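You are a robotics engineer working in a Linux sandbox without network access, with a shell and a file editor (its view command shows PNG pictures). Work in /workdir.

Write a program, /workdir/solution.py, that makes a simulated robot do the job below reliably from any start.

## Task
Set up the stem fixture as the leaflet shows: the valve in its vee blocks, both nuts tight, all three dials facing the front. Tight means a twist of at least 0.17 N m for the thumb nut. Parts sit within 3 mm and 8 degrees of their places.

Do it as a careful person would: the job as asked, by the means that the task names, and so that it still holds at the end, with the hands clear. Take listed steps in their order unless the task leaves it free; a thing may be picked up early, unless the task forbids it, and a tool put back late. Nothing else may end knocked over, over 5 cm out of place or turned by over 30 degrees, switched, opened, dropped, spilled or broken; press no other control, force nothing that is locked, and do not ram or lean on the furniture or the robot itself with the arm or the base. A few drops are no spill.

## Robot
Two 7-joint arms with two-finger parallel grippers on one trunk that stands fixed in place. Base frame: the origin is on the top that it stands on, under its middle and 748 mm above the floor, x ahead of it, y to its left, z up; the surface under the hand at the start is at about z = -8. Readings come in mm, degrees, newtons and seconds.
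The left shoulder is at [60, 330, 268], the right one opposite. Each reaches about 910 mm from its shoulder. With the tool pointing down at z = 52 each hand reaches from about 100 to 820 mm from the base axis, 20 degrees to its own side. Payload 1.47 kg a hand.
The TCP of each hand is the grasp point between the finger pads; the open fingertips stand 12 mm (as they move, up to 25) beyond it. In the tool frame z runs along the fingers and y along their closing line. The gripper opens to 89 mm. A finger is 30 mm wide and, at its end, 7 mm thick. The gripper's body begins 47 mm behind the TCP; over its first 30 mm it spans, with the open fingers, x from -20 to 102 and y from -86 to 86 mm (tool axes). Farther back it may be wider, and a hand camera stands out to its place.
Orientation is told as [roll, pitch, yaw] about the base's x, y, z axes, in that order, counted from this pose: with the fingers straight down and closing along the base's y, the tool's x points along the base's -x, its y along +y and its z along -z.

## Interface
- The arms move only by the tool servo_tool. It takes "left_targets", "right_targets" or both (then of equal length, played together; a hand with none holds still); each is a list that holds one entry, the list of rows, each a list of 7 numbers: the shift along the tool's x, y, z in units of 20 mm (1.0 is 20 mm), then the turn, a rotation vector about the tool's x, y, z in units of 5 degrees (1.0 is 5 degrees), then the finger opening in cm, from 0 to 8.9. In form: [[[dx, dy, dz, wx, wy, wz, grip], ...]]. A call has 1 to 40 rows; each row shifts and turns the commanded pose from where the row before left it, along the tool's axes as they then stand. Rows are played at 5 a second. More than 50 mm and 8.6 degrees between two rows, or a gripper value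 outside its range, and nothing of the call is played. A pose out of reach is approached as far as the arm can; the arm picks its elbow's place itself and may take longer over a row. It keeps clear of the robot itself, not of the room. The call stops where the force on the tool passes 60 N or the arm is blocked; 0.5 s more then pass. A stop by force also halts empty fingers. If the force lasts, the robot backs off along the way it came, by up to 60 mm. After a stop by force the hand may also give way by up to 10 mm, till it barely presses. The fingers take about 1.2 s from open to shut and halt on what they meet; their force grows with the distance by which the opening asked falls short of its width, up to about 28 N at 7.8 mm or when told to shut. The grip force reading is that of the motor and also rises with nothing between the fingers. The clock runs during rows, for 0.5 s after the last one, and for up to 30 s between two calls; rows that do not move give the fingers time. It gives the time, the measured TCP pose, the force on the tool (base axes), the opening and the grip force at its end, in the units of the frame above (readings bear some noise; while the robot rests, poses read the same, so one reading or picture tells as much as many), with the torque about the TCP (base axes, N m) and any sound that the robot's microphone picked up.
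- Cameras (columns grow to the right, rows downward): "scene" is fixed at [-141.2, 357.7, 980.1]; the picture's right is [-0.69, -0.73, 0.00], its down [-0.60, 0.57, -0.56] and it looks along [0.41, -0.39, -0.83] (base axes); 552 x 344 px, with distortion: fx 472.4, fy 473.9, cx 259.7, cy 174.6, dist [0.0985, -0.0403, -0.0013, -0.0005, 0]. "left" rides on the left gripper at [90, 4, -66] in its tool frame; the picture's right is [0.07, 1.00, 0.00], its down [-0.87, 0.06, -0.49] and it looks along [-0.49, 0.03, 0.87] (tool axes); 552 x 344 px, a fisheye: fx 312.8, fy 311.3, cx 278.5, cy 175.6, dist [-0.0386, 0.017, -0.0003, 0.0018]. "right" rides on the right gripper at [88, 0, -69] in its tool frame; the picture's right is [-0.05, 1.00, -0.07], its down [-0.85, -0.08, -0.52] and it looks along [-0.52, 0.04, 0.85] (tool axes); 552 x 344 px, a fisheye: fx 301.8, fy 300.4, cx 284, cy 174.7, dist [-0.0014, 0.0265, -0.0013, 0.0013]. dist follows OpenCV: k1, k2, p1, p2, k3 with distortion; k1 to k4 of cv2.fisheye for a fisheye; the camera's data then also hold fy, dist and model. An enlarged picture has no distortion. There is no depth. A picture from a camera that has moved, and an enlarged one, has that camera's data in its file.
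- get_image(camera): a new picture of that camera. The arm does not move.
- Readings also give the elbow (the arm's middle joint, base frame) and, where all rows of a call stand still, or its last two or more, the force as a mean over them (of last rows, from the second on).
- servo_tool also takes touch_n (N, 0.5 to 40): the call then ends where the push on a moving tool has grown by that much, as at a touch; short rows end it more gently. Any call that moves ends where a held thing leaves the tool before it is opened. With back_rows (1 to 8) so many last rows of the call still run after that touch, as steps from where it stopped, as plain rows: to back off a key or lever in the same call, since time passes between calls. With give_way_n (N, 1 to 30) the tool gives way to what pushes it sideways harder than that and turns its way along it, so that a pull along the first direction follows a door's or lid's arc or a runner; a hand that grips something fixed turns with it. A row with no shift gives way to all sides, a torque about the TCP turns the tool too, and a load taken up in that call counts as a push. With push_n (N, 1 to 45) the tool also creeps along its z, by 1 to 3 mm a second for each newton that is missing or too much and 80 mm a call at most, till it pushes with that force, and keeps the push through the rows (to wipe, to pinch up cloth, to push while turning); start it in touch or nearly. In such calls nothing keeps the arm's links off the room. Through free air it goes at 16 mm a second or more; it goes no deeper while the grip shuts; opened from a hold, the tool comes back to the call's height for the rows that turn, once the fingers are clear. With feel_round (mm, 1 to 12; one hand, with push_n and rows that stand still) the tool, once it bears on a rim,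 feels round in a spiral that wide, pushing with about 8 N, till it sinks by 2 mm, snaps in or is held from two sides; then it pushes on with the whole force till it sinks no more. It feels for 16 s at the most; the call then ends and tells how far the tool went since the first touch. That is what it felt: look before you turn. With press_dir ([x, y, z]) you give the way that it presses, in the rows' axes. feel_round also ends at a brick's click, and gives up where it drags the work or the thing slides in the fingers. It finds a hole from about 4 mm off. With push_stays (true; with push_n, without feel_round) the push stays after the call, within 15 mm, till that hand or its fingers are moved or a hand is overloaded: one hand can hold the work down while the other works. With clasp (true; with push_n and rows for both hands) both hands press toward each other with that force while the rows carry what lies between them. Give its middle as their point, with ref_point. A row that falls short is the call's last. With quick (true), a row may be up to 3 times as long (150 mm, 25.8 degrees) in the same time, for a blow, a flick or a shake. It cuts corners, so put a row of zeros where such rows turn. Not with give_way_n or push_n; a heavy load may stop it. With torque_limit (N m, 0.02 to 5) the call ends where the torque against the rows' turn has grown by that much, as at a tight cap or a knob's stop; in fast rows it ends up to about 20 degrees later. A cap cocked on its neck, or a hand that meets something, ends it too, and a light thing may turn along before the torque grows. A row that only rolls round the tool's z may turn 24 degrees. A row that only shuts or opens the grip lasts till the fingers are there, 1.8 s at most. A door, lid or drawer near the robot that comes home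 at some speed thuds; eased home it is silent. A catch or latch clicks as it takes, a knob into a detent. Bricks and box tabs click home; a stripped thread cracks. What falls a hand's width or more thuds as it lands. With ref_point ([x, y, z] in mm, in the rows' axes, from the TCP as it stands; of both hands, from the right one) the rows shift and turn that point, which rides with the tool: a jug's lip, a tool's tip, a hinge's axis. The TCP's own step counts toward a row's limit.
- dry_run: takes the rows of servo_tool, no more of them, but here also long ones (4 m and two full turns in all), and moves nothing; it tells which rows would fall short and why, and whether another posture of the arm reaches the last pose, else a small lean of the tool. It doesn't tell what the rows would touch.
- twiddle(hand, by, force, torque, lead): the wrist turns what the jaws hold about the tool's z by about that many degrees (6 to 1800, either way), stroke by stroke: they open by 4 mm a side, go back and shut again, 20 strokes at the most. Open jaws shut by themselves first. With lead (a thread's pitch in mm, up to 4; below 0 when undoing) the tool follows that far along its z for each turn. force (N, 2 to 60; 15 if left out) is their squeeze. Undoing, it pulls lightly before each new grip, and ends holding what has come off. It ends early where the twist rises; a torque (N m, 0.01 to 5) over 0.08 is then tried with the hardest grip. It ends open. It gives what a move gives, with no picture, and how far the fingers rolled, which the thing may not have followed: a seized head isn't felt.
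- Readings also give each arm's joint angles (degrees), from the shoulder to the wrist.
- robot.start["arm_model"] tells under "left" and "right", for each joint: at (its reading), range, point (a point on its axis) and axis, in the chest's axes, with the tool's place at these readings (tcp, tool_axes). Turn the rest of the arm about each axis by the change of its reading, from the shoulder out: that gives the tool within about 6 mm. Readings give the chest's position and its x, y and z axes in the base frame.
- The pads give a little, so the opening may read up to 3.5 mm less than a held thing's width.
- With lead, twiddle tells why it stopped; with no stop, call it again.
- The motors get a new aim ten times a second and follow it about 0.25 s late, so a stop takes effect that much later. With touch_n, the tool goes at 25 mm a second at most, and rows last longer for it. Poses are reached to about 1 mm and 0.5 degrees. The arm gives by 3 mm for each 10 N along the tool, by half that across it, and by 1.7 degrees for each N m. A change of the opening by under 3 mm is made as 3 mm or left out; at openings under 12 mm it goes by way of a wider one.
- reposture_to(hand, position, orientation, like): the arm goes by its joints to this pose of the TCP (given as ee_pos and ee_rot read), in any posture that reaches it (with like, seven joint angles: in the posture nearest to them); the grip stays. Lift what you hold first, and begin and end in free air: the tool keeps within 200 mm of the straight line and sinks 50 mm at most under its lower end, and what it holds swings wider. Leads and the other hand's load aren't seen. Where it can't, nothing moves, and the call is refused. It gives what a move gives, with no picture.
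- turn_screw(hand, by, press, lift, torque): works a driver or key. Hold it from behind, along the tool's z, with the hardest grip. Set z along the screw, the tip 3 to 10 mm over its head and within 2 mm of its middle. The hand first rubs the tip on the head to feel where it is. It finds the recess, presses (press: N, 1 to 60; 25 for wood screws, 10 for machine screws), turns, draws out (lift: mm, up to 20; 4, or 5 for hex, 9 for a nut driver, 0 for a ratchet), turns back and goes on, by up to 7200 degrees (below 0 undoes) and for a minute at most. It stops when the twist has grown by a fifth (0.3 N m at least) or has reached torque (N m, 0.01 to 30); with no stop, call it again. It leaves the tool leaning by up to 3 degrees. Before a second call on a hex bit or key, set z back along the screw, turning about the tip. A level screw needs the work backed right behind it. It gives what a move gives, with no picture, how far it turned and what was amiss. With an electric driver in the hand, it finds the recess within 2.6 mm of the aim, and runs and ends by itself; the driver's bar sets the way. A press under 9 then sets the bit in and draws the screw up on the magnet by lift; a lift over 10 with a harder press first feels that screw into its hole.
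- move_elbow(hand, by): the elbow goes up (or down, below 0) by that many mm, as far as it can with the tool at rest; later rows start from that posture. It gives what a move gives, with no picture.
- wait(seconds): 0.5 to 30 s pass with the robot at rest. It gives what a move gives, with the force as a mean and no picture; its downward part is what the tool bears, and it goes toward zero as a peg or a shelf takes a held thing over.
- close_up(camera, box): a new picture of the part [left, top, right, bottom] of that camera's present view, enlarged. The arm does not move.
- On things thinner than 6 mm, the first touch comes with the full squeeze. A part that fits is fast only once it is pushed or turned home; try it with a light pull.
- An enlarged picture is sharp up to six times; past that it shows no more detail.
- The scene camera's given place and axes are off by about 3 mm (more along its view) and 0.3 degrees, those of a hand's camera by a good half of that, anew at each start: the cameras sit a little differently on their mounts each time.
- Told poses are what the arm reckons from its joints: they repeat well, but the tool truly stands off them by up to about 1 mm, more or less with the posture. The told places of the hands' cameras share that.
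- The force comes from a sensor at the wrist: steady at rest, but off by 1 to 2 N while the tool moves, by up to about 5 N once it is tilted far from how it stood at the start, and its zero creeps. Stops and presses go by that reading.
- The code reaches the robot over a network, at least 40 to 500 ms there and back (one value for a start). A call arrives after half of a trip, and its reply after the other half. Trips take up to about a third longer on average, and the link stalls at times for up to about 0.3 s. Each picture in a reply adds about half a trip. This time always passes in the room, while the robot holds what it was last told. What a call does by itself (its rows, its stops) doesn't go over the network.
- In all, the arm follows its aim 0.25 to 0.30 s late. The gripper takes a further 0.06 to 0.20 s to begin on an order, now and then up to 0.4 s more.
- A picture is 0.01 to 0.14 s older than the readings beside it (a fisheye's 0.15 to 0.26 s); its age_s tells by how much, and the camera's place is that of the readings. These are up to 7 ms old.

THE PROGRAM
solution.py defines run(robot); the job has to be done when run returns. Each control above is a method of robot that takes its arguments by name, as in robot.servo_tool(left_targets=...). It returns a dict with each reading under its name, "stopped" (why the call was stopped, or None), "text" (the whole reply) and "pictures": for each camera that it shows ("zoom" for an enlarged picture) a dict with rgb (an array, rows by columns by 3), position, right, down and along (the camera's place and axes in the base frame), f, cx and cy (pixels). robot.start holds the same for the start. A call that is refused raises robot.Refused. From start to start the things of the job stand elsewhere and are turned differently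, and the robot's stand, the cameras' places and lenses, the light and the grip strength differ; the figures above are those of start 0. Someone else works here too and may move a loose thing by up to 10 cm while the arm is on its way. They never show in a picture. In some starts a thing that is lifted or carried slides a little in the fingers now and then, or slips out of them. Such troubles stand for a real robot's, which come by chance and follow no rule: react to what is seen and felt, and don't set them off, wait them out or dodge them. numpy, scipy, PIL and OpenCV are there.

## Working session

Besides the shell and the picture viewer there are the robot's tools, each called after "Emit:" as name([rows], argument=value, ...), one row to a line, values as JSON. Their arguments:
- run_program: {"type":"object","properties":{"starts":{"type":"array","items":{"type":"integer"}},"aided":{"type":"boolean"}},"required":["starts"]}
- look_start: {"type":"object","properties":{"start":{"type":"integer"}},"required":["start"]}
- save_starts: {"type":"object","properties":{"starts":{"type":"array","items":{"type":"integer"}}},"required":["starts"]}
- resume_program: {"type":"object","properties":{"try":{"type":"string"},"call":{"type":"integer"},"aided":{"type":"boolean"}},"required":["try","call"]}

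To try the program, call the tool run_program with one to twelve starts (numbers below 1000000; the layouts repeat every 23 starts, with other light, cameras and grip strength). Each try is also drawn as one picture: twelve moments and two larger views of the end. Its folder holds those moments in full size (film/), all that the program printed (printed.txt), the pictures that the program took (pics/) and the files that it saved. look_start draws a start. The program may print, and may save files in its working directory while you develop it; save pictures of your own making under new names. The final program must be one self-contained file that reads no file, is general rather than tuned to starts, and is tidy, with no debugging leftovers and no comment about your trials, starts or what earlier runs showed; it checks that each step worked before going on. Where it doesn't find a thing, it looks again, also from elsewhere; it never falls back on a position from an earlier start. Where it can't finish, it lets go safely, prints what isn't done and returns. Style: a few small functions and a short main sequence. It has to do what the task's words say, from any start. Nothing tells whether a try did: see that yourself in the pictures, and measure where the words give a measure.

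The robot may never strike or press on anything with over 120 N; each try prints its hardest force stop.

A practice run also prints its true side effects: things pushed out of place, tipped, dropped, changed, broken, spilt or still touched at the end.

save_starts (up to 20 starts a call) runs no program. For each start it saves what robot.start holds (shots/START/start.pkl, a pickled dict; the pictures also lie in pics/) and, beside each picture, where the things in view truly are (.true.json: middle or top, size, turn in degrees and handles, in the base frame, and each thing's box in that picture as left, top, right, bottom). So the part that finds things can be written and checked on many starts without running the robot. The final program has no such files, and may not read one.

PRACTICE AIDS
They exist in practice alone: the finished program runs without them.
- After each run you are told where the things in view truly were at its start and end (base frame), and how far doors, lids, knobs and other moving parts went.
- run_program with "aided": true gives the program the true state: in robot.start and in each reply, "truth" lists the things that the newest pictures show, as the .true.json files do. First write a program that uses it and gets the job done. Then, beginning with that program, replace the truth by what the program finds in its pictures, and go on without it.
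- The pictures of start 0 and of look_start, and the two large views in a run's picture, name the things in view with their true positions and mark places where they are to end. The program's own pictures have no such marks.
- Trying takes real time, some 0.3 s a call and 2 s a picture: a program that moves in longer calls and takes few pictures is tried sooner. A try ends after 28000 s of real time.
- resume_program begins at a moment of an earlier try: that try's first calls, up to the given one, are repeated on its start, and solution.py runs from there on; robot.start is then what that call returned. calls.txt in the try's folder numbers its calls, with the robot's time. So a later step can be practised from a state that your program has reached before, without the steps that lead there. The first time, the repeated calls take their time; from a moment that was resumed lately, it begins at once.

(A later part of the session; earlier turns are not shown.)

View /workdir/pics/v.png

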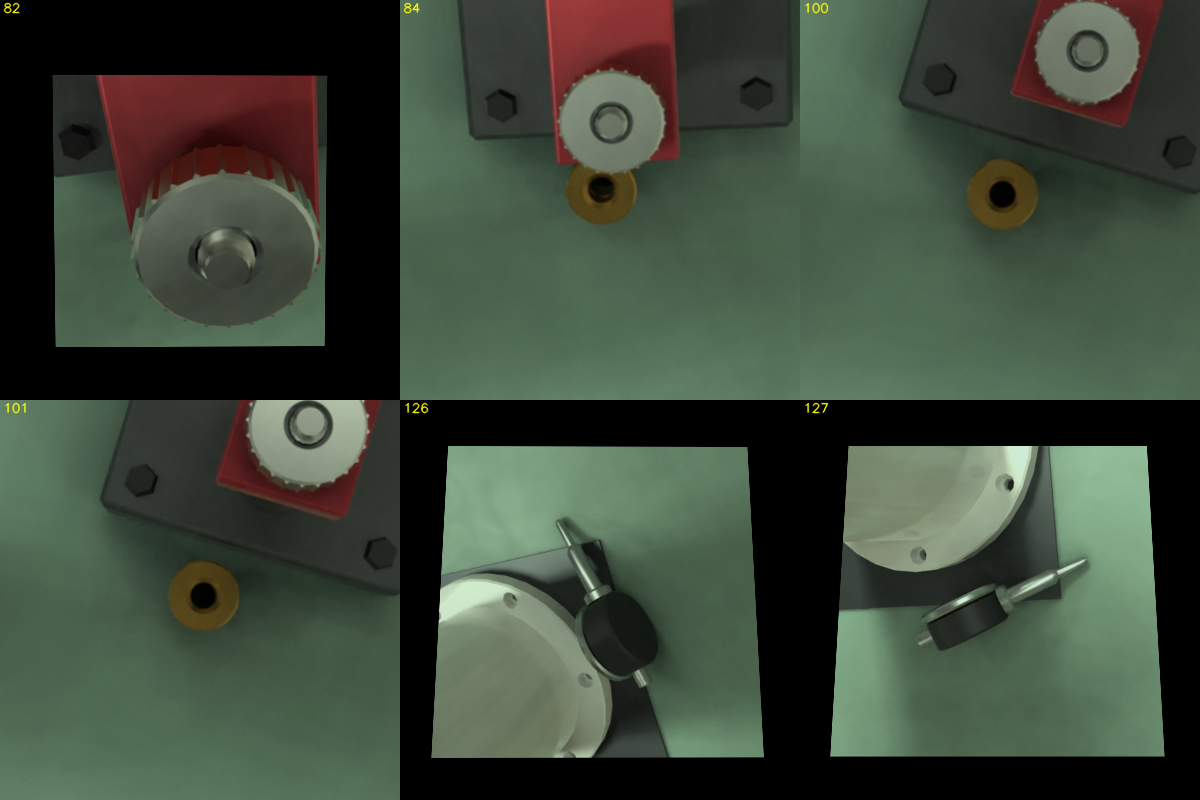

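```bash
cd /workdir && wc -l src/*.py && cat src/a_geom.py src/b_kit.py
```

```text
  203 src/a_geom.py
  132 src/b_kit.py
  135 src/c_vision.py
  211 src/d_find.py
  276 src/e_arm.py
  120 src/f_bench.py
  218 src/g_survey.py
  155 src/h_plan.py
  226 src/i_carry.py
  188 src/j_job.py
 1864 total
"""Sets up the stem fixture: finds the parts with the hand cameras and fits them in the leaflet's order.

Lengths are in mm and angles in degrees; a pose is a 4 x 4 matrix in the base frame.
"""
from contextlib import suppress
from copy import copy
from dataclasses import dataclass
from functools import cached_property, lru_cache
from itertools import product

import cv2
import numpy as np
from numpy.lib.stride_tricks import sliding_window_view
from numpy.linalg import inv, norm
from scipy.spatial import ConvexHull
from scipy.spatial.transform import Rotation

# ---------------------------------------------------------------- poses

X, Y, Z = np.eye(3)


def shift(x, y, z):
    pose = np.eye(4)
    pose[:3, 3] = x, y, z
    return pose


def turn(vector):
    pose = np.eye(4)
    pose[:3, :3] = cv2.Rodrigues(np.radians(np.asarray(vector, float)))[0]
    return pose


def grown(share):
    return np.diag([1 + share] * 3 + [1])


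def nudge(step):
    """The pose that shifts by step[:3] and turns by the rotation vector step[3:6]."""
    return shift(*step[:3]) @ turn(step[3:6])


def moved_to(pose, point):
    return shift(*(point - pose[:3, 3])) @ pose


def apply(pose, points):
    return np.asarray(points) @ pose[:3, :3].T + pose[:3, 3]


def apply_each(poses, point):
    return poses[:, :3, :3] @ point + poses[:, :3, 3]


def rotation_vector(pose):
    return Rotation.from_matrix(pose[..., :3, :3]).as_rotvec(degrees=True)


def unit(vector):
    return vector / (norm(vector, axis=-1, keepdims=True) + 1e-12)


def angle(a, b):
    return np.degrees(np.arccos(np.clip((unit(a) * unit(b)).sum(-1), -1, 1)))


def bearing(vector):
    return np.degrees(np.arctan2(vector[..., 1], vector[..., 0]))


def distance(a, b):
    return norm(a[:3, 3] - b[:3, 3])


def swing(a, b):
    """The least turn that takes direction a to direction b."""
    return turn(unit(np.cross(a, b)) * angle(a, b))


def spins(count, span=360):
    return np.array([turn(Z * span * k / count) for k in range(count)])


# ---------------------------------------------------------------- shapes

def box(xs, ys, zs):
    return np.array(list(product(xs, ys, zs)), float)


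def lathe(profile, pose=np.eye(4), sides=32):
    """Corners of a solid turned about z from (radius, height) pairs."""
    a = np.linspace(0, 2 * np.pi, sides, endpoint=False)
    return apply(pose, np.vstack([np.c_[r * np.cos(a), r * np.sin(a), np.full(sides, h)] for r, h in profile]))


def surface_samples(hull, pitch):
    """Points spread evenly over a convex hull, each with its outward normal."""
    corners = hull.points[hull.simplices]
    areas = norm(np.cross(corners[:, 1] - corners[:, 0], corners[:, 2] - corners[:, 0]), axis=1) / 2
    random = np.random.default_rng(0)
    faces = random.choice(len(areas), int(5 * hull.area / pitch ** 2) + 1, p=areas / areas.sum())
    points = np.einsum('nk,nkd->nd', random.dirichlet([1, 1, 1], len(faces)), corners[faces])
    kept = np.unique(np.round(points / pitch), axis=0, return_index=True)[1]
    return np.c_[points, hull.equations[faces, :3]][kept]


def edge_samples(a, b, normals, pitch):
    """Rows of (point, tangent, the normals of both faces) along the edge from a to b."""
    count = int(np.ceil(norm(b - a) / pitch))
    return [[a + (b - a) * (k + .5) / count, (b - a) / count, *normals] for k in range(count)]


def hull_edges(hull, pitch):
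    samples = []
    for face, others in enumerate(hull.neighbors):
        for corner, other in enumerate(others):
            normals = hull.equations[[face, other], :3]
            if face < other and normals[0] @ normals[1] < .9999:
                samples += edge_samples(*hull.points[np.delete(hull.simplices[face], corner)], normals, pitch)
    return np.array(samples)


def loop_edges(loop, pitch):
    normal = unit(np.cross(loop[1] - loop[0], loop[2] - loop[1]))
    sides = zip(loop, np.roll(loop, -1, 0))
    return np.array([row for a, b in sides for row in edge_samples(a, b, [normal, normal], pitch)])


class Shape:
    """Convex solids, each of one tone, with marks (rims of holes, labels) as loops on their faces."""

    def __init__(self, solids, marks=(), scale=1.):
        self.tones = [tone for tone, _ in solids]
        self.solids = [corners * scale for _, corners in solids]
        self.corners = np.vstack(self.solids)
        self.middle = (self.corners.min(0) + self.corners.max(0)) / 2
        self.radius = norm(self.corners - self.middle, axis=1).max()
        self.hulls = [ConvexHull(corners) for corners in self.solids]
        self.planes = [np.unique(hull.equations.round(5), axis=0) for hull in self.hulls]
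        self.marks = [loop * scale for loop in marks]

    def outside(self, points, but=None):
        """How far points lie outside the solids (a lower bound)."""
        gaps = [(points @ p[:, :3].T + p[:, 3]).max(1) for k, p in enumerate(self.planes) if k != but]
        return np.min(gaps, 0) if gaps else np.ones(len(points))

    @cached_property
    def edges(self):
        rows = [hull_edges(hull, self.radius / 18) for hull in self.hulls]
        rows = np.vstack([r[self.outside(r[:, 0], but=k) > .05] for k, r in enumerate(rows)])
        creased = angle(rows[:, 2], rows[:, 3]) > 35
        rows = np.vstack([rows] + [loop_edges(loop, self.radius / 18) for loop in self.marks])
        return *rows.transpose(1, 0, 2).copy(), np.r_[creased, np.ones(len(rows) - len(creased), bool)]

    @cached_property
    def patches(self):
        """A few rows of (point, normal, number of the solid) on the outer surface."""
        pitch = np.sqrt(sum(hull.area for hull in self.hulls) / 160)
        rows = [surface_samples(hull, pitch) for hull in self.hulls]
        return np.vstack([np.insert(r, 6, k, 1)[self.outside(r[:, :3], but=k) > .05] for k, r in enumerate(rows)])

    @cached_property
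    def skin(self):
        """Points all over the surface, closer together on the small solids."""
        pitches = [np.clip(np.sqrt(hull.area) / 16, 3, 9) for hull in self.hulls]
        return np.vstack([self.corners] + [surface_samples(h, p)[:, :3] for h, p in zip(self.hulls, pitches)])

    def hides(self, points, eye):
        hidden = np.zeros(len(points), bool)
        for planes in self.planes:
            near = points @ planes[:, :3].T + planes[:, 3] + .2
            far = planes[:, :3] @ eye + planes[:, 3] + .2
            cut = near / (near - far + 1e-9)
            hidden |= np.where(near > far, cut, 0).max(1, initial=0) < np.where(near > far, 1, cut).min(1, initial=1)
        return hidden

    def outline(self, eye):
        """Points and tangents of the edges that an eye sees."""
        points, tangents, left, right, creased = self.edges
        front = [np.einsum('nd,nd->n', eye - points, normals) > 0 for normals in (left, right)]
        drawn = np.flatnonzero((front[0] != front[1]) | (creased & front[0]))
        drawn = drawn[~self.hides(points[drawn], eye)]
        return points[drawn], tangents[drawn]


@dataclass(eq=False)
class Thing:
    name: str
    shape: Shape
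    pose: np.ndarray
    fixed: bool = False

    @property
    def middle(self):
        return apply(self.pose, self.shape.middle)


def hidden(thing, points, eye):
    back = inv(thing.pose)
    return thing.shape.hides(apply(back, points), apply(back, eye))


# ---------------------------------------------------------------- the kit, at scale 1
# The plate's x runs to the right and its y to the back as seen from the front, the side with the label.
# A dial's z runs up its stem and it faces along its -y. The valve's head lies along its z.

PLATE_TOP, PIN_TOP, STOP_PIN_TOP, STUD_TOP = 19., 29.7, 42.3, 97.3
STUDS, STOP_PINS, VEE_PINS, GAUGE_HOLES = (-105., 105.), (-78.9, 67.7), (-43., 43.), (0., -43., 43.)
BRIDGE_TOP = PLATE_TOP + 49.7 + 11.4
SAME, ON_SIDE, UPSIDE_DOWN, LEANING = np.eye(4), turn(90 * Y), turn(180 * Y), turn(60 * X)


def ring(radius, height, pose=SAME):
    return lathe([(radius, height)], pose)


def pin(x, y, radius, top, chamfer):
    return 'steel', lathe([(radius, PLATE_TOP), (radius, top - chamfer), (radius - chamfer, top)], shift(x, y, 0), 16)


def rod(*profile):
    return 'steel', lathe(profile, sides=16)


def vee_half(side):
    section = (0, -15.8), (19.6, -15.8), (19.6, 15.8), (9.1, 15.8), (0, 6.8)
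    return 'blue', np.array([(x, side * y, z) for x in (-9.4, 9.4) for y, z in section])


DRAWINGS = {
    'plate': ([('iron', np.vstack([box([-126.6, 126.6], [-47, 47], [5.5, 17.1]),
                                   box([-124.7, 124.7], [-45.1, 45.1], [PLATE_TOP])]))]
              + [pin(x, 0, 3.7, STUD_TOP, .9) for x in STUDS] + [pin(x, 0, 3.7, STOP_PIN_TOP, .6) for x in STOP_PINS]
              + [pin(x, y, 2.25, PIN_TOP, .6) for x in VEE_PINS for y in (-12.15, 12.15)]
              + [('dark', lathe([(4.4, 0), (4.4, 22)], shift(x, y, 0), 12))
                 for x in (-116.4, 116.4) for y in (-36.6, 36.6)],
              [np.array([[-42, -47, 6.5], [42, -47, 6.5], [42, -47, 15], [-42, -47, 15]])]),
    'tray': ([('wood', box([-102.5, 102.5], [-106, 106], [0, 7.5])), ('wood', box([-94, 94], [53, 79.7], [7.5, 47]))]
             + [('wood', lathe([(2.8, 7.5), (2.8, 15)], shift(x, -13.5, 0), 12)) for x in (-70.3, 0, 70.3)]
             + [('wood', np.array([(x + dx, -74.2 + side * y, z) for dx in (-5, 5)
                                   for y, z in ((0, 7.5), (13, 7.5), (13, 33), (9.5, 33), (0, 23.5))]))
                for x in (-40, 46) for side in (-1, 1)],
             [ring(4.7, 47, shift(x, 66.2, 0)) for x in (-70.3, 0, 70.3)]),
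    'leaflet': ([('paper', np.vstack([apply(LEANING, box([-202, 202], [0, 289], [0])), box([-190, 190], [190], [0])]))], []),
    'foot': ([('iron', box([-86.5, 82.5], [-68.5, 68.5], [-8, 0]))], []),
    'hand': ([('dark', lathe([(100, 25), (100, -330)], sides=12))], []),
    'work': ([('iron', box([-120, 120], [-22, 22], [0, 130])), ('table', box([-1200, 1200], [-1200, 1200], [-40, 0]))], []),
    'wall': ([('paper', box([-1200, 1200], [255, 700], [0, 1500]))], []),
    'vee block': ([vee_half(-1), vee_half(1)], [ring(3.9, 15.8, shift(0, y, 0) @ UPSIDE_DOWN) for y in (-12.15, 12.15)]),
    'end stop': ([('steel', lathe([(9.4, -18.65), (9.4, 17.5), (8.3, 18.65)]))],
                 [ring(9.4, z * side, pose) for z, side, pose in ((5.9, 1, SAME), (7.3, -1, UPSIDE_DOWN))]
                 + [ring(5.3, 18.65, UPSIDE_DOWN)]),
    'valve': ([('green', lathe([(3.1, 1.2), (3.1, 10)], sides=16)), rod((3, -63), (3, 1.2)), rod((3, 10), (3, 49)),
               rod((3, 49), (7.3, 56.2)), ('steel', lathe([(7.3, 56.2), (15.8, 61.2), (15.8, 63)]))],
              [ring(3.1, z * side, pose) for z in (1.2, 10) for side, pose in ((1, SAME), (-1, UPSIDE_DOWN))]),
    'pillar': ([('dark', lathe([(8.8, -24.85), (9.35, -24.35), (9.35, 24.35), (8.8, 24.85)]))],
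               [ring(5.4, 24.85, pose) for pose in (SAME, UPSIDE_DOWN)]),
    'bridge': ([('red', box([-118.4, 118.4], [-14.8, 14.8], [-5.7, 5.7]))],
               [ring(5.4 if x in STUDS else 7.8, 5.7, shift(x, 0, 0) @ pose)
                for x in STUDS + GAUGE_HOLES for pose in (SAME, UPSIDE_DOWN)]),
    'nut': ([('steel', lathe([(12.2, -1.9), (11.65, 7.15)])), ('steel', lathe([(7.8, -7.15), (7.8, -1.9)]))],
            [ring(5.05, 7.15, pose) for pose in (SAME, UPSIDE_DOWN)]),
    'bush': ([('brass', lathe([(10.3, 1.7), (10.3, 9), (9.8, 9.5)])), ('brass', lathe([(6.3, -9.5), (6.4, 1.7)]))],
             [ring(5.4, 9.5), ring(4.3, 9.5, UPSIDE_DOWN)]),
    'dial': ([('case', lathe([(17.65, -8.8), (17.65, 5.5)], turn(90 * X))),
              ('face', lathe([(18.9, 5.5), (18.9, 7.9), (17.9, 8.9)], turn(90 * X))),
              rod((2.9, 17), (2.9, 25.2)), rod((6.4, -17.6), (6.4, -22.2)),
              rod((3.65, -22.2), (3.65, -43), (1.7, -46)), rod((1.7, -46), (1.7, -57.5), (.8, -60))],
             [ring(1.9, 8.9, turn(90 * X)), np.array([[.6, -8.9, 2], [.5, -8.9, 15], [-.5, -8.9, 15], [-.6, -8.9, 2]])]),
}
COUNTS = {'vee block': 2, 'end stop': 2, 'valve': 1, 'pillar': 2, 'bridge': 1, 'nut': 2, 'bush': 3, 'dial': 3}
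SMALL = 'vee block', 'bush', 'nut', 'end stop', 'pillar', 'dial'
ROUND, SUPPORTS = ('end stop', 'valve', 'pillar', 'nut', 'bush'), ('plate', 'tray')

# How well a close picture of each part usually matches its drawing.
USUAL_MATCH = {'vee block': .8, 'end stop': .65, 'valve': .5, 'pillar': .68, 'bridge': .8, 'nut': .65, 'bush': .72, 'dial': .57}

# The ways in which a part can lie, from the handiest to the least handy.
RESTS = {
    'vee block': [SAME, ON_SIDE, turn(90 * X), UPSIDE_DOWN],
    'end stop': [SAME, ON_SIDE, UPSIDE_DOWN],
    'valve': [turn(84 * Y), ON_SIDE, UPSIDE_DOWN],
    'pillar': [SAME, ON_SIDE],
    'bridge': [SAME, turn(90 * X)],
    'nut': [SAME, ON_SIDE, UPSIDE_DOWN, turn(52 * Y)],
    'bush': [SAME, ON_SIDE, UPSIDE_DOWN, turn(71 * Y)],
    'dial': [turn(75 * Y), turn(75 * Y) @ turn(180 * Z), turn(-90 * X), turn(90 * X)],
}

# The radii between which a part's top face is plain only if the part stands upright.
PLAIN_TOPS = {'nut': (6.5, 9.5), 'end stop': (2, 6.5)}

# Where a part can be gripped: a frame between the pads with its y along the closing line, the width,
# the half sizes of the patch that a pad can touch (along the frame's x and z), and the cost of choosing that grip.
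ACROSS, ENDWISE = turn(90 * Z), turn(90 * X) @ spins(2)
GRIPS = {
    'vee block': [(ACROSS, 18.8, 15, 15, 0), (SAME, 39.2, 9, 15, .1)] + [(frame, 31.6, 9, 15, 3) for frame in ENDWISE],
    'end stop': [(SAME, 18.9, 0, 18, 0)] + [(frame, 37.3, 6, 6, 3) for frame in ENDWISE],
    'valve': [(shift(0, 0, z), 7, 0, 13, abs(z - 6) / 40) for z in (-6, 6, 16, 28)],
    'pillar': [(SAME, 18.4, 0, 24, 0), (ENDWISE[0], 49.7, 6, 6, 3)],
    'bridge': [(shift(x, 0, 0), 29.6, 15, 5.5, abs(x) / 30) for x in (-44, -22, 0, 22, 44)],
    'nut': [(shift(0, 0, 2.6), 23.6, 0, 4.5, 0)] + [(frame, 14.3, 6, 6, 3) for frame in ENDWISE],
    'bush': [(shift(0, 0, 5.5), 20.4, 0, 3.8, 0), (shift(0, 0, -3.9), 12.7, 0, 5.5, .3)]
            + [(frame, 19, 5, 5, 3) for frame in ENDWISE],
    'dial': [(spin, 17.8, 11, 15, 0) for spin in spins(2)]
            + [(spin @ turn(skew * Y) @ ACROSS, 37.5, 8.8, 0, .2 + abs(skew) / 40)
               for skew in (0, -30, 30, -50, 50) for spin in spins(2)]
            + [(shift(0, 0, -40) @ spin, 7.4, 0, 3, 4) for spin in spins(12)],
}

# For turning a part at its place from straight above: the height of the fingertips on it, and its width there.
TURNING_GRIPS = {'nut': (-2.4, 23.6), 'dial': (13, 17.8)}


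@lru_cache
def shape_of(name, scale):
    return Shape(*DRAWINGS[name], scale)


def symmetries(name):
    """The turns that leave a part looking the same."""
    turns = spins(24 if name in ROUND else 1 if name == 'dial' else 2)
    return np.vstack([turns, turns @ UPSIDE_DOWN]) if name in ('pillar', 'bridge') else turns


def resting_turns(name, handy):
    """The orientations in which to look for a part: the usual ones or the others."""
    rests = RESTS[name][:1] if handy else RESTS[name][1:]
    if name == 'dial':
        rests = RESTS[name] if handy else [SAME] + [turn(lean * Y) @ spin for lean in (70, 100) for spin in spins(8)]
    count, span = (15, 180) if name in ('vee block', 'pillar') else (30, 360)
    return [spin @ rest for rest in rests for spin in spins(1 if name in ROUND and abs(rest[2, 2]) > .99 else count, span)]
```

```bash
cd /workdir && cat src/c_vision.py src/d_find.py
```

```text
# ---------------------------------------------------------------- pictures

FAINT_EDGE = .02


class View:
    """A picture without distortion, its camera's pose, and the things that may hide others in it.

    The picture's fourth channel is 0 where nothing can be seen, 2 where all is accounted for, and else 1.
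    """

    def __init__(self, image, pose, focal, centre, screens=(), side=None):
        self.image, self.pose, self.focal, self.centre = image, pose, focal, np.array(centre)
        self.screens, self.side = list(screens), side
        self.eye = pose[:3, 3]

    def project(self, points):
        local = (points - self.eye) @ self.pose[:3, :3]
        return self.centre + self.focal * local[..., :2] / np.maximum(local[..., 2:], 1)

    def ray(self, pixel):
        return unit(self.pose[:3, :3] @ np.r_[(pixel - self.centre) / self.focal, 1])

    def at_height(self, pixel, height):
        ray = self.ray(pixel)
        return self.eye + ray * (height - self.eye[2]) / min(ray[2], -.05)

    def shows(self, points, border=3):
        pixels = self.project(points)
        shown = ((pixels > border) & (pixels < np.array(self.image.shape[1::-1]) - 1 - border)).all(1)
        shown &= sample(self.image, pixels)[:, 3] > .99
        for screen in self.screens:
            shown &= ~hidden(screen, points, self.eye)
        return shown

    def crop(self, point, radius, size, level=False):
        """The picture of a ball, size pixels across, if the camera were aimed at it or (level) straight down."""
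        pose = moved_to(swing(self.pose[:3, 2], -Z if level else point - self.eye) @ self.pose, self.eye)
        local = apply(inv(pose), point)
        focal, centre = size / 2 * local[2] / radius, (size - 1) / 2 - size / 2 * local[:2] / radius
        old, new = (np.array([[f, 0, c[0]], [0, f, c[1]], [0, 0, 1]])
                    for f, c in ((self.focal, self.centre), (focal, centre)))
        warp = new @ pose[:3, :3].T @ self.pose[:3, :3] @ inv(old)
        smooth = cv2.GaussianBlur(self.image, (0, 0), max(.3, .45 * self.focal / focal))
        return View(cv2.warpPerspective(smooth, warp, (size, size)), pose, focal, centre, self.screens, self.side)

    def without(self, things, margin):
        """This view with the things, or just the edges of those that others can lie on, marked as accounted for."""
        flat = [t for t in things if t.name in (*SUPPORTS, 'foot')]
        solids = [apply(t.pose, solid) for t in things if t not in flat and t.name != 'wall' for solid in t.shape.solids]
        known, image = covered(self, solids, self.image.shape[:2], margin), self.image.copy()
        for thing in flat:
            _, pixels, normals, lengths = drawing(thing.shape, thing.pose, self)
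            along, per_mm = normals[:, ::-1] * [.5, -.5] * lengths[:, None], self.focal / norm(thing.middle - self.eye)
            strokes = list(np.int32(np.stack([pixels - along, pixels + along], 1)))
            cv2.polylines(known, strokes, False, 1, int(2 * margin * per_mm) + 1)
        image[..., 3] *= 1 + known
        return View(image, self.pose, self.focal, self.centre, self.screens, self.side)

    def halved(self):
        return View(cv2.pyrDown(self.image), self.pose, self.focal / 2, self.centre / 2, self.screens, self.side)

    @cached_property
    def slopes(self):
        """Edge strength as a vector at twice the angle of the edge's normal."""
        logs = cv2.GaussianBlur(np.log(self.image[..., :3] + .15), (0, 0), .6)
        dx, dy = (cv2.Scharr(logs, -1, *d) / 32 for d in ((1, 0), (0, 1)))
        field = np.dstack([(dx * dx - dy * dy).mean(2), 2 * (dx * dy).mean(2)])
        field *= cv2.dilate(abs(self.image[..., 3] - 1), np.ones((5, 5)))[..., None] < .02
        return field / np.sqrt(norm(field, axis=2, keepdims=True) + 1e-12)


def sample(image, pixels):
    flat = np.float32(pixels).reshape(len(pixels), -1, 2) if len(pixels) else np.zeros((1, 1, 2), np.float32)
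    values = cv2.remap(image, flat, None, cv2.INTER_LINEAR)
    return values[:len(pixels)].reshape(pixels.shape[:-1] + image.shape[2:])


def covered(view, solids, size, margin):
    """The pixels that convex solids cover, widened by a margin in mm."""
    mask = np.zeros(size, np.uint8)
    for corners in solids:
        outline = cv2.convexHull(np.clip(view.project(corners), -3e4, 3e4).astype(np.int32))
        cv2.fillConvexPoly(mask, outline, 1)
        cv2.polylines(mask, [outline], True, 1, int(2 * margin * view.focal / norm(corners.mean(0) - view.eye)) + 1)
    return mask


def drawing(shape, pose, view):
    """Where a shape's edges fall in a view: (own points, pixels, unit normals, lengths in pixels)."""
    points, tangents = shape.outline(apply(inv(pose), view.eye))
    shown = view.shows(apply(pose, points))
    points, tangents = points[shown], tangents[shown]
    pixels = view.project(apply(pose, points))
    along = view.project(apply(pose, points + tangents)) - pixels
    return points, pixels, unit(along)[:, ::-1] * [1, -1], norm(along, axis=1)


def doubled(normals):
    return np.c_[normals[:, 0] ** 2 - normals[:, 1] ** 2, 2 * normals.prod(1)]


def nearest_edges(view, pixels, normals, reach):
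    """For each drawn point: the offset along its normal to a like edge in the picture, and its clearness."""
    steps = np.arange(-reach - 1, reach + 2.)
    slopes = sample(view.slopes, pixels[:, None] + steps[:, None] * normals[:, None])
    strength = np.maximum(np.einsum('nkd,nd->nk', slopes, doubled(normals)), 0)
    before, here, after = strength[:, :-2], strength[:, 1:-1], strength[:, 2:]
    clear = here ** 2 / (here ** 2 + FAINT_EDGE ** 2) * (here / (norm(slopes[:, 1:-1], axis=2) + 1e-9)) ** 3
    clear *= (here >= before) & (here >= after)
    offsets = steps[1:-1] + np.clip((after - before) / (4 * here - 2 * before - 2 * after + 1e-9), -.5, .5)
    best = np.arange(len(pixels)), (clear * here ** .25 * np.exp(-(offsets / reach) ** 2)).argmax(1)
    return offsets[best], clear[best]


def adjust(shape, pose_in, spreads, views, reaches):
    """Finds the numbers x (about 0, with these spreads) that lay the edges of pose_in(x, view) on the views."""
    x, spreads = np.zeros(len(spreads)), np.array(spreads, float)
    for reach in reaches:
        rows, gaps, weights = [], [], []
        for view in views:
            points, pixels, normals, lengths = drawing(shape, pose_in(x * spreads, view), view)
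            offsets, clear = nearest_edges(view, pixels, normals, reach)
            varied = [view.project(apply(pose_in((x + d) * spreads, view), points)) for d in .01 * np.eye(len(x))]
            rows.append(((varied - pixels) * normals).sum(2).T / .01)
            gaps.append(offsets)
            weights.append(clear * np.minimum(lengths, 4) / (2 * reach ** 2))
        rows, gaps, weights, step = np.vstack(rows), np.hstack(gaps), np.hstack(weights), 0 * x
        for softness in (1, .5, .3, .3):
            weighted = rows.T * weights / (1 + ((gaps - rows @ step) / (softness * reach)) ** 2) ** 2
            step = np.linalg.solve(weighted @ rows + np.eye(len(x)), weighted @ gaps - x)
        x = x + step
    return x * spreads


# ---------------------------------------------------------------- finding things in a picture

# Each tone: the least and the most by which it is redder, bluer and lighter than the table (as logarithms),
# and the change of hue over which the likeness fades.
TONES = {
    'table': ((-.04, -.04, -1), (.04, .04, .3), .08), 'paper': ((.1, .04, -.2), (.35, .25, .9), .08),
    'iron': ((.07, .06, -1.1), (.3, .3, .05), .1), 'steel': ((.06, .04, -.9), (.35, .28, 1.2), .18),
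    'dark': ((-.08, -.08, -3), (.3, .28, -.7), .2), 'blue': ((-1.2, .33, -1.7), (-.08, 1.1, .6), .2),
    'red': ((.8, -.6, -1.4), (2.2, .7, .4), .25), 'green': ((-1.5, -.9, -1), (-.3, 0, .5), .2),
    'face': ((.08, -.06, .2), (.35, .25, 1), .1), 'case': ((.03, 0, -3), (.3, .28, -.25), .2),
    'brass': ((.12, -1.8, -1.4), (.7, -.42, .7), .25), 'wood': ((.3, -.45, -.9), (.85, 0, .5), .13),
}
ON_LEVEL, LYING, FREE = (8, 8, .3, .01, .01, 8), (8, 8, 4, .01, .01, 8), (8, 8, 8, 10, 10, 10)


def ramp(value, zero, one):
    return np.clip((value - zero) / (one - zero), 0, 1)


def tone_likeness(colours, tones=TONES):
    """How well colours, given as multiples of the table's colour, suit each of the tones."""
    traits = np.log(colours[..., :3] + .04) @ np.float32([[1, 0, 1 / 3], [-1, -1, 1 / 3], [0, 1, 1 / 3]])
    gaps = [norm((traits - np.clip(traits, low, high)) / [fade, fade, .4], axis=-1)
            for low, high, fade in map(TONES.get, tones)]
    return np.float32(1 - np.stack(gaps, -1).clip(0, 1)) * colours[..., 3:].clip(0, 1)


def surface_tones(shape, pose, view):
    """Pixels on the surface that a view sees of a shape, their tones' numbers and their weights.

    Bright metal that mirrors the table counts for little.
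    """
    eye = apply(inv(pose), view.eye)
    points, normals, solids = np.split(shape.patches, [3, 6], 1)
    solids, sight = solids[:, 0].astype(int), unit(eye - points)
    facing = (sight * normals).sum(1)
    mirrors_table = (2 * facing[:, None] * normals - sight) @ pose[2, :3] < 0
    weights = facing * np.where(mirrors_table & np.isin(shape.tones, ('steel', 'brass'))[solids], .15, 1)
    seen = np.flatnonzero(facing > .2)
    seen = seen[~shape.hides(points[seen], eye) & view.shows(apply(pose, points[seen]))]
    tones = np.array([list(TONES).index(tone) for tone in shape.tones])[solids[seen]]
    return view.project(apply(pose, points[seen])), tones, weights[seen] / (weights[seen].sum() + 1)


def match(shape, pose, views, known=False):
    """From 0 to 1: how well the views agree with a shape at this pose; colour counts less for a known thing."""
    agreeing, expected, shown = 0, 15, max(view.shows(apply(pose, shape.patches[::3, :3])).mean() for view in views)
    for view in views:
        spots, tones, weights = surface_tones(shape, pose, view)
        likeness = tone_likeness(sample(view.image, spots))[np.arange(len(tones)), tones] @ weights
        _, pixels, normals, lengths = drawing(shape, pose, view)
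        offsets, clear = nearest_edges(view, pixels, normals, 2)
        agreeing += (clear * np.exp(-(offsets / 1.5) ** 2)) @ lengths * min(1, .15 + .5 * known + 1.2 * likeness)
        expected += lengths.sum()
    return agreeing / expected * ramp(shown, .1, .55)


def framed(views, shape, pose, size=180):
    """The views cut down to a shape, no finer than they are sharp."""
    middle, radius = apply(pose, shape.middle), 1.2 * shape.radius + 4
    return [v.crop(middle, radius, int(min(size, 2.6 * radius * v.focal / norm(middle - v.eye)))) for v in views]


def slide(shape, poses, view, slack):
    """Slides each pose across a view by up to slack; gives (score, pose) at its best place, the best first."""
    cell = max(.7, shape.radius / 30)
    steps = int(slack / cell) + 1
    size = 2 * (int(1.5 * shape.radius / cell) + steps + 3)
    view = view.crop(apply(poses[0], shape.middle), size * cell / 2, size, level=True)
    view.screens = []
    strength = norm(view.slopes, axis=2, keepdims=True)
    directions = np.exp(2j * np.pi * np.arange(12) / 12)
    alike = np.maximum(unit(view.slopes) @ np.float32([directions.real, directions.imag]), 0)
    edges = cv2.dilate(alike ** 2 * strength ** 2 / (strength ** 2 + 4 * FAINT_EDGE ** 2), np.ones((3, 3)))
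    maps = np.ascontiguousarray(np.dstack([cv2.blur(edges, (3, 3)), tone_likeness(view.image)]).transpose(2, 1, 0))
    windows = sliding_window_view(maps, (2 * steps + 1,) * 2, axis=(1, 2))
    found = []
    for pose in poses:
        _, pixels, normals, lengths = drawing(shape, pose, view)
        spots, tones, weights = surface_tones(shape, pose, view)
        layers = np.r_[np.round(bearing(normals) / 15).astype(int) % 12, tones + 12]
        u, v = np.clip(np.round(np.vstack([pixels, spots])).astype(int) - steps, 0, windows.shape[1] - 1).T
        scores = np.tensordot(np.float32(np.r_[lengths / (lengths.sum() + 20), .6 * weights]), windows[layers, u, v], 1)
        middle = apply(pose, shape.middle)
        pixel = view.project(middle) + np.unravel_index(scores.argmax(), scores.shape) - steps
        found.append((scores.max() / 1.6, shift(*(view.at_height(pixel, middle[2]) - middle)) @ pose))
    return sorted(found, key=lambda pair: -pair[0])


def refine(shape, pose, views, spreads, axes=SAME, known=False):
    """Fits a pose to the views, within spreads along and about the given axes; gives (match, pose).

    The thing may look a percent larger or smaller than its shape.
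    """
    for size, reaches in ((90, (4, 3, 2)), (200 if shape.radius < 40 else 330, (4, 3, 2, 2))):
        pivot, cuts = moved_to(axes, apply(pose, shape.middle)), framed(views, shape, pose, size)
        local = inv(pivot) @ pose
        x = adjust(shape, lambda x, _: pivot @ nudge(x[:6]) @ grown(x[6]) @ local, (*spreads, .008), cuts, reaches)
        pose = pivot @ nudge(x[:6]) @ local
    return match(shape, pivot @ nudge(x[:6]) @ grown(x[6]) @ local, cuts, known), pose


def track(shape, pose, views, spreads, slack, known=False):
    """Finds a thing again that may be off its pose by about slack; gives (match, pose)."""
    heights = (0, -5, 5) if spreads == FREE and len(views) > 1 else (0,)
    starts = [pose] + [start for _, start in slide(shape, [shift(0, 0, z) @ pose for z in heights], views[-1], slack)]
    return best_of(refine(shape, start, views, spreads, known=known) for start in starts)


def look_alikes(name, pose):
    """A pose and those that may be mistaken for it: the bridge looks much the same when shifted along itself."""
    return [pose @ shift(x, 0, 0) for x in (range(-100, 101, 20) if name == 'bridge' else [0])]


def laid(shape, orientation, point):
    """The pose of a shape that has this orientation and rests on a level face at a point."""
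    corners, middle = apply(orientation, shape.corners), apply(orientation, shape.middle)
    return shift(*(point - [middle[0], middle[1], corners[:, 2].min()])) @ orientation


def peaks(image, spacing, least):
    """Pixels of an image's local maxima, the highest first."""
    v, u = np.nonzero((image >= cv2.dilate(image, np.ones((spacing, spacing)))) & (image > least))
    return np.c_[u, v][np.argsort(-image[v, u])].astype(float)


def tone_spots(shape, view, floor):
    """The spots of the table over which the tone of a shape's first solid gathers."""
    spread = np.sqrt(shape.hulls[0].area) / 8 * view.focal / (view.eye[2] - floor)
    near, far = (cv2.GaussianBlur(tone_likeness(view.image, shape.tones[:1]), (0, 0), k * spread) for k in (1, 3))
    return [view.at_height(pixel, floor + 10) - 10 * Z for pixel in peaks(near - far, int(5 * spread) + 3, .17)[:4]]


def busy_spots(view, floor):
    """The points, well inside a view, about which edges that no shadow explains run in many directions."""
    per_mm, image = view.focal / (view.eye[2] - floor), view.image.copy()
    image[..., :3] = cv2.GaussianBlur(image[..., :3], (0, 0), 1)
    slopes = View(image, view.pose, view.focal, view.centre).slopes
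    foreign = cv2.dilate(1 - tone_likeness(image, ['table', 'wood', 'iron']).max(2), np.ones((5, 5)))
    weight = (ramp(norm(slopes, axis=2), .012, .04) * ramp(foreign, .1, .5))[..., None]
    field = cv2.GaussianBlur(np.dstack([unit(slopes) * weight, weight]), (0, 0), 6 * per_mm)
    pixels = peaks(field[..., 2] - norm(field[..., :2], axis=2), int(20 * per_mm), .05)
    points = [view.at_height(pixel, floor + 18) for pixel in pixels]
    return [point for point in points if view.shows(point + ring(12, 0)).mean() > .7 and in_open(view, [point])[0]]


def in_open(view, points):
    """Whether points lie well away from a view's border and from the fingers."""
    seen = np.pad(np.uint8(view.image[1:-1, 1:-1, 3] > 0), 1)
    room = sample(cv2.distanceTransform(seen, cv2.DIST_L2, 3), view.project(np.array(points)))
    return room * norm(points - view.eye, axis=1) / view.focal > 35


def find_large(shape, points, views, turns=spins(60), slack=70, spreads=LYING):
    """The best (match, pose) of a large thing that lies near one of the points."""
    found = []
    for point, view in product(points, views):
        if view.shows(np.array([point]))[0]:
            found += slide(shape, [laid(shape, orientation, point) for orientation in turns], view, slack)[:3]
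    found.sort(key=lambda pair: -pair[0])
    return best_of(refine(shape, pose, views, spreads) for _, pose in found[:6])


def find_small(name, shape, point, view, handy):
    """The best (match, pose) of a small part that lies near a point."""
    near = view.crop(point + 10 * Z, 28, 40).image
    if name != 'dial' and tone_likeness(near, shape.tones[:1]).mean() < .025:
        return 0, None
    poses = [laid(shape, orientation, point) for orientation in resting_turns(name, handy)]
    found = slide(shape, [moved_to(pose, np.r_[point[:2], pose[2, 3]]) for pose in poses], view,
                  max(22, .9 * shape.radius))
    return best_of(refine(shape, pose, [view], freedom(name, pose)) for score, pose in found[:4] if score > .25)


def way_up(shape, pose, view, radii):
    """The pose of a standing part: upside down if its top shows a rim between these radii, and else upright."""
    _, pose = track(shape, pose if pose[2, 2] > 0 else pose @ UPSIDE_DOWN, [view], ON_LEVEL, 5)
    cut = framed([view], shape, pose, 110)[0]
    pixels = cut.project(np.array([ring(radius, shape.corners[:, 2].max(), pose) for radius in np.linspace(*radii, 10)]))
    rim = (sample(cut.slopes, pixels) * doubled(unit(pixels[-1] - pixels[0]))).sum(2).max(0)
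    return pose if np.median(rim) < .04 else track(shape, pose @ UPSIDE_DOWN, [view], ON_LEVEL, 5)[1]


def freedom(name, pose):
    """How far a part's pose may be from a guess: a part that stands on a face can only shift and spin."""
    return ON_LEVEL if abs(pose[2, 2]) > .9999 and name != 'dial' else FREE


def paper_edge(frames, views):
    """The (strength, length, pose) of the line along which the table most clearly gives way to paper.

    It is looked for along the x and ahead on the y of each frame.
    """
    xs, ys, found = np.arange(-420., 421, 5), np.arange(130., 331, 4), []
    maps = [np.dstack([tone_likeness(view.image, ['paper', 'table']), view.image[..., 3]]) for view in views]
    for frame in frames:
        points = apply(frame, box(xs, ys, [0])).reshape(len(xs), -1, 3)
        paper, table, seen = np.moveaxis([sample(m, view.project(points)) for m, view in zip(maps, views)], 3, 0)
        votes = (paper[..., 3:] * table[..., 1:-2] * table[..., :-3]).sum(0) / seen[..., 3:].sum(0).clip(1)
        total = np.cumsum(votes - .25, 0)
        gain = total - np.minimum.accumulate(total)
        right, row = np.unravel_index(gain.argmax(), gain.shape)
        ends = xs[[total[:right + 1, row].argmin(), right]] + 2.5
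        found.append((gain.max(), np.ptp(ends), frame @ shift(ends.mean(), ys[row + 2], 0)))
    return best_of(found)


def best_of(found):
    return max(found, key=lambda entry: entry[0], default=(0, None))
```

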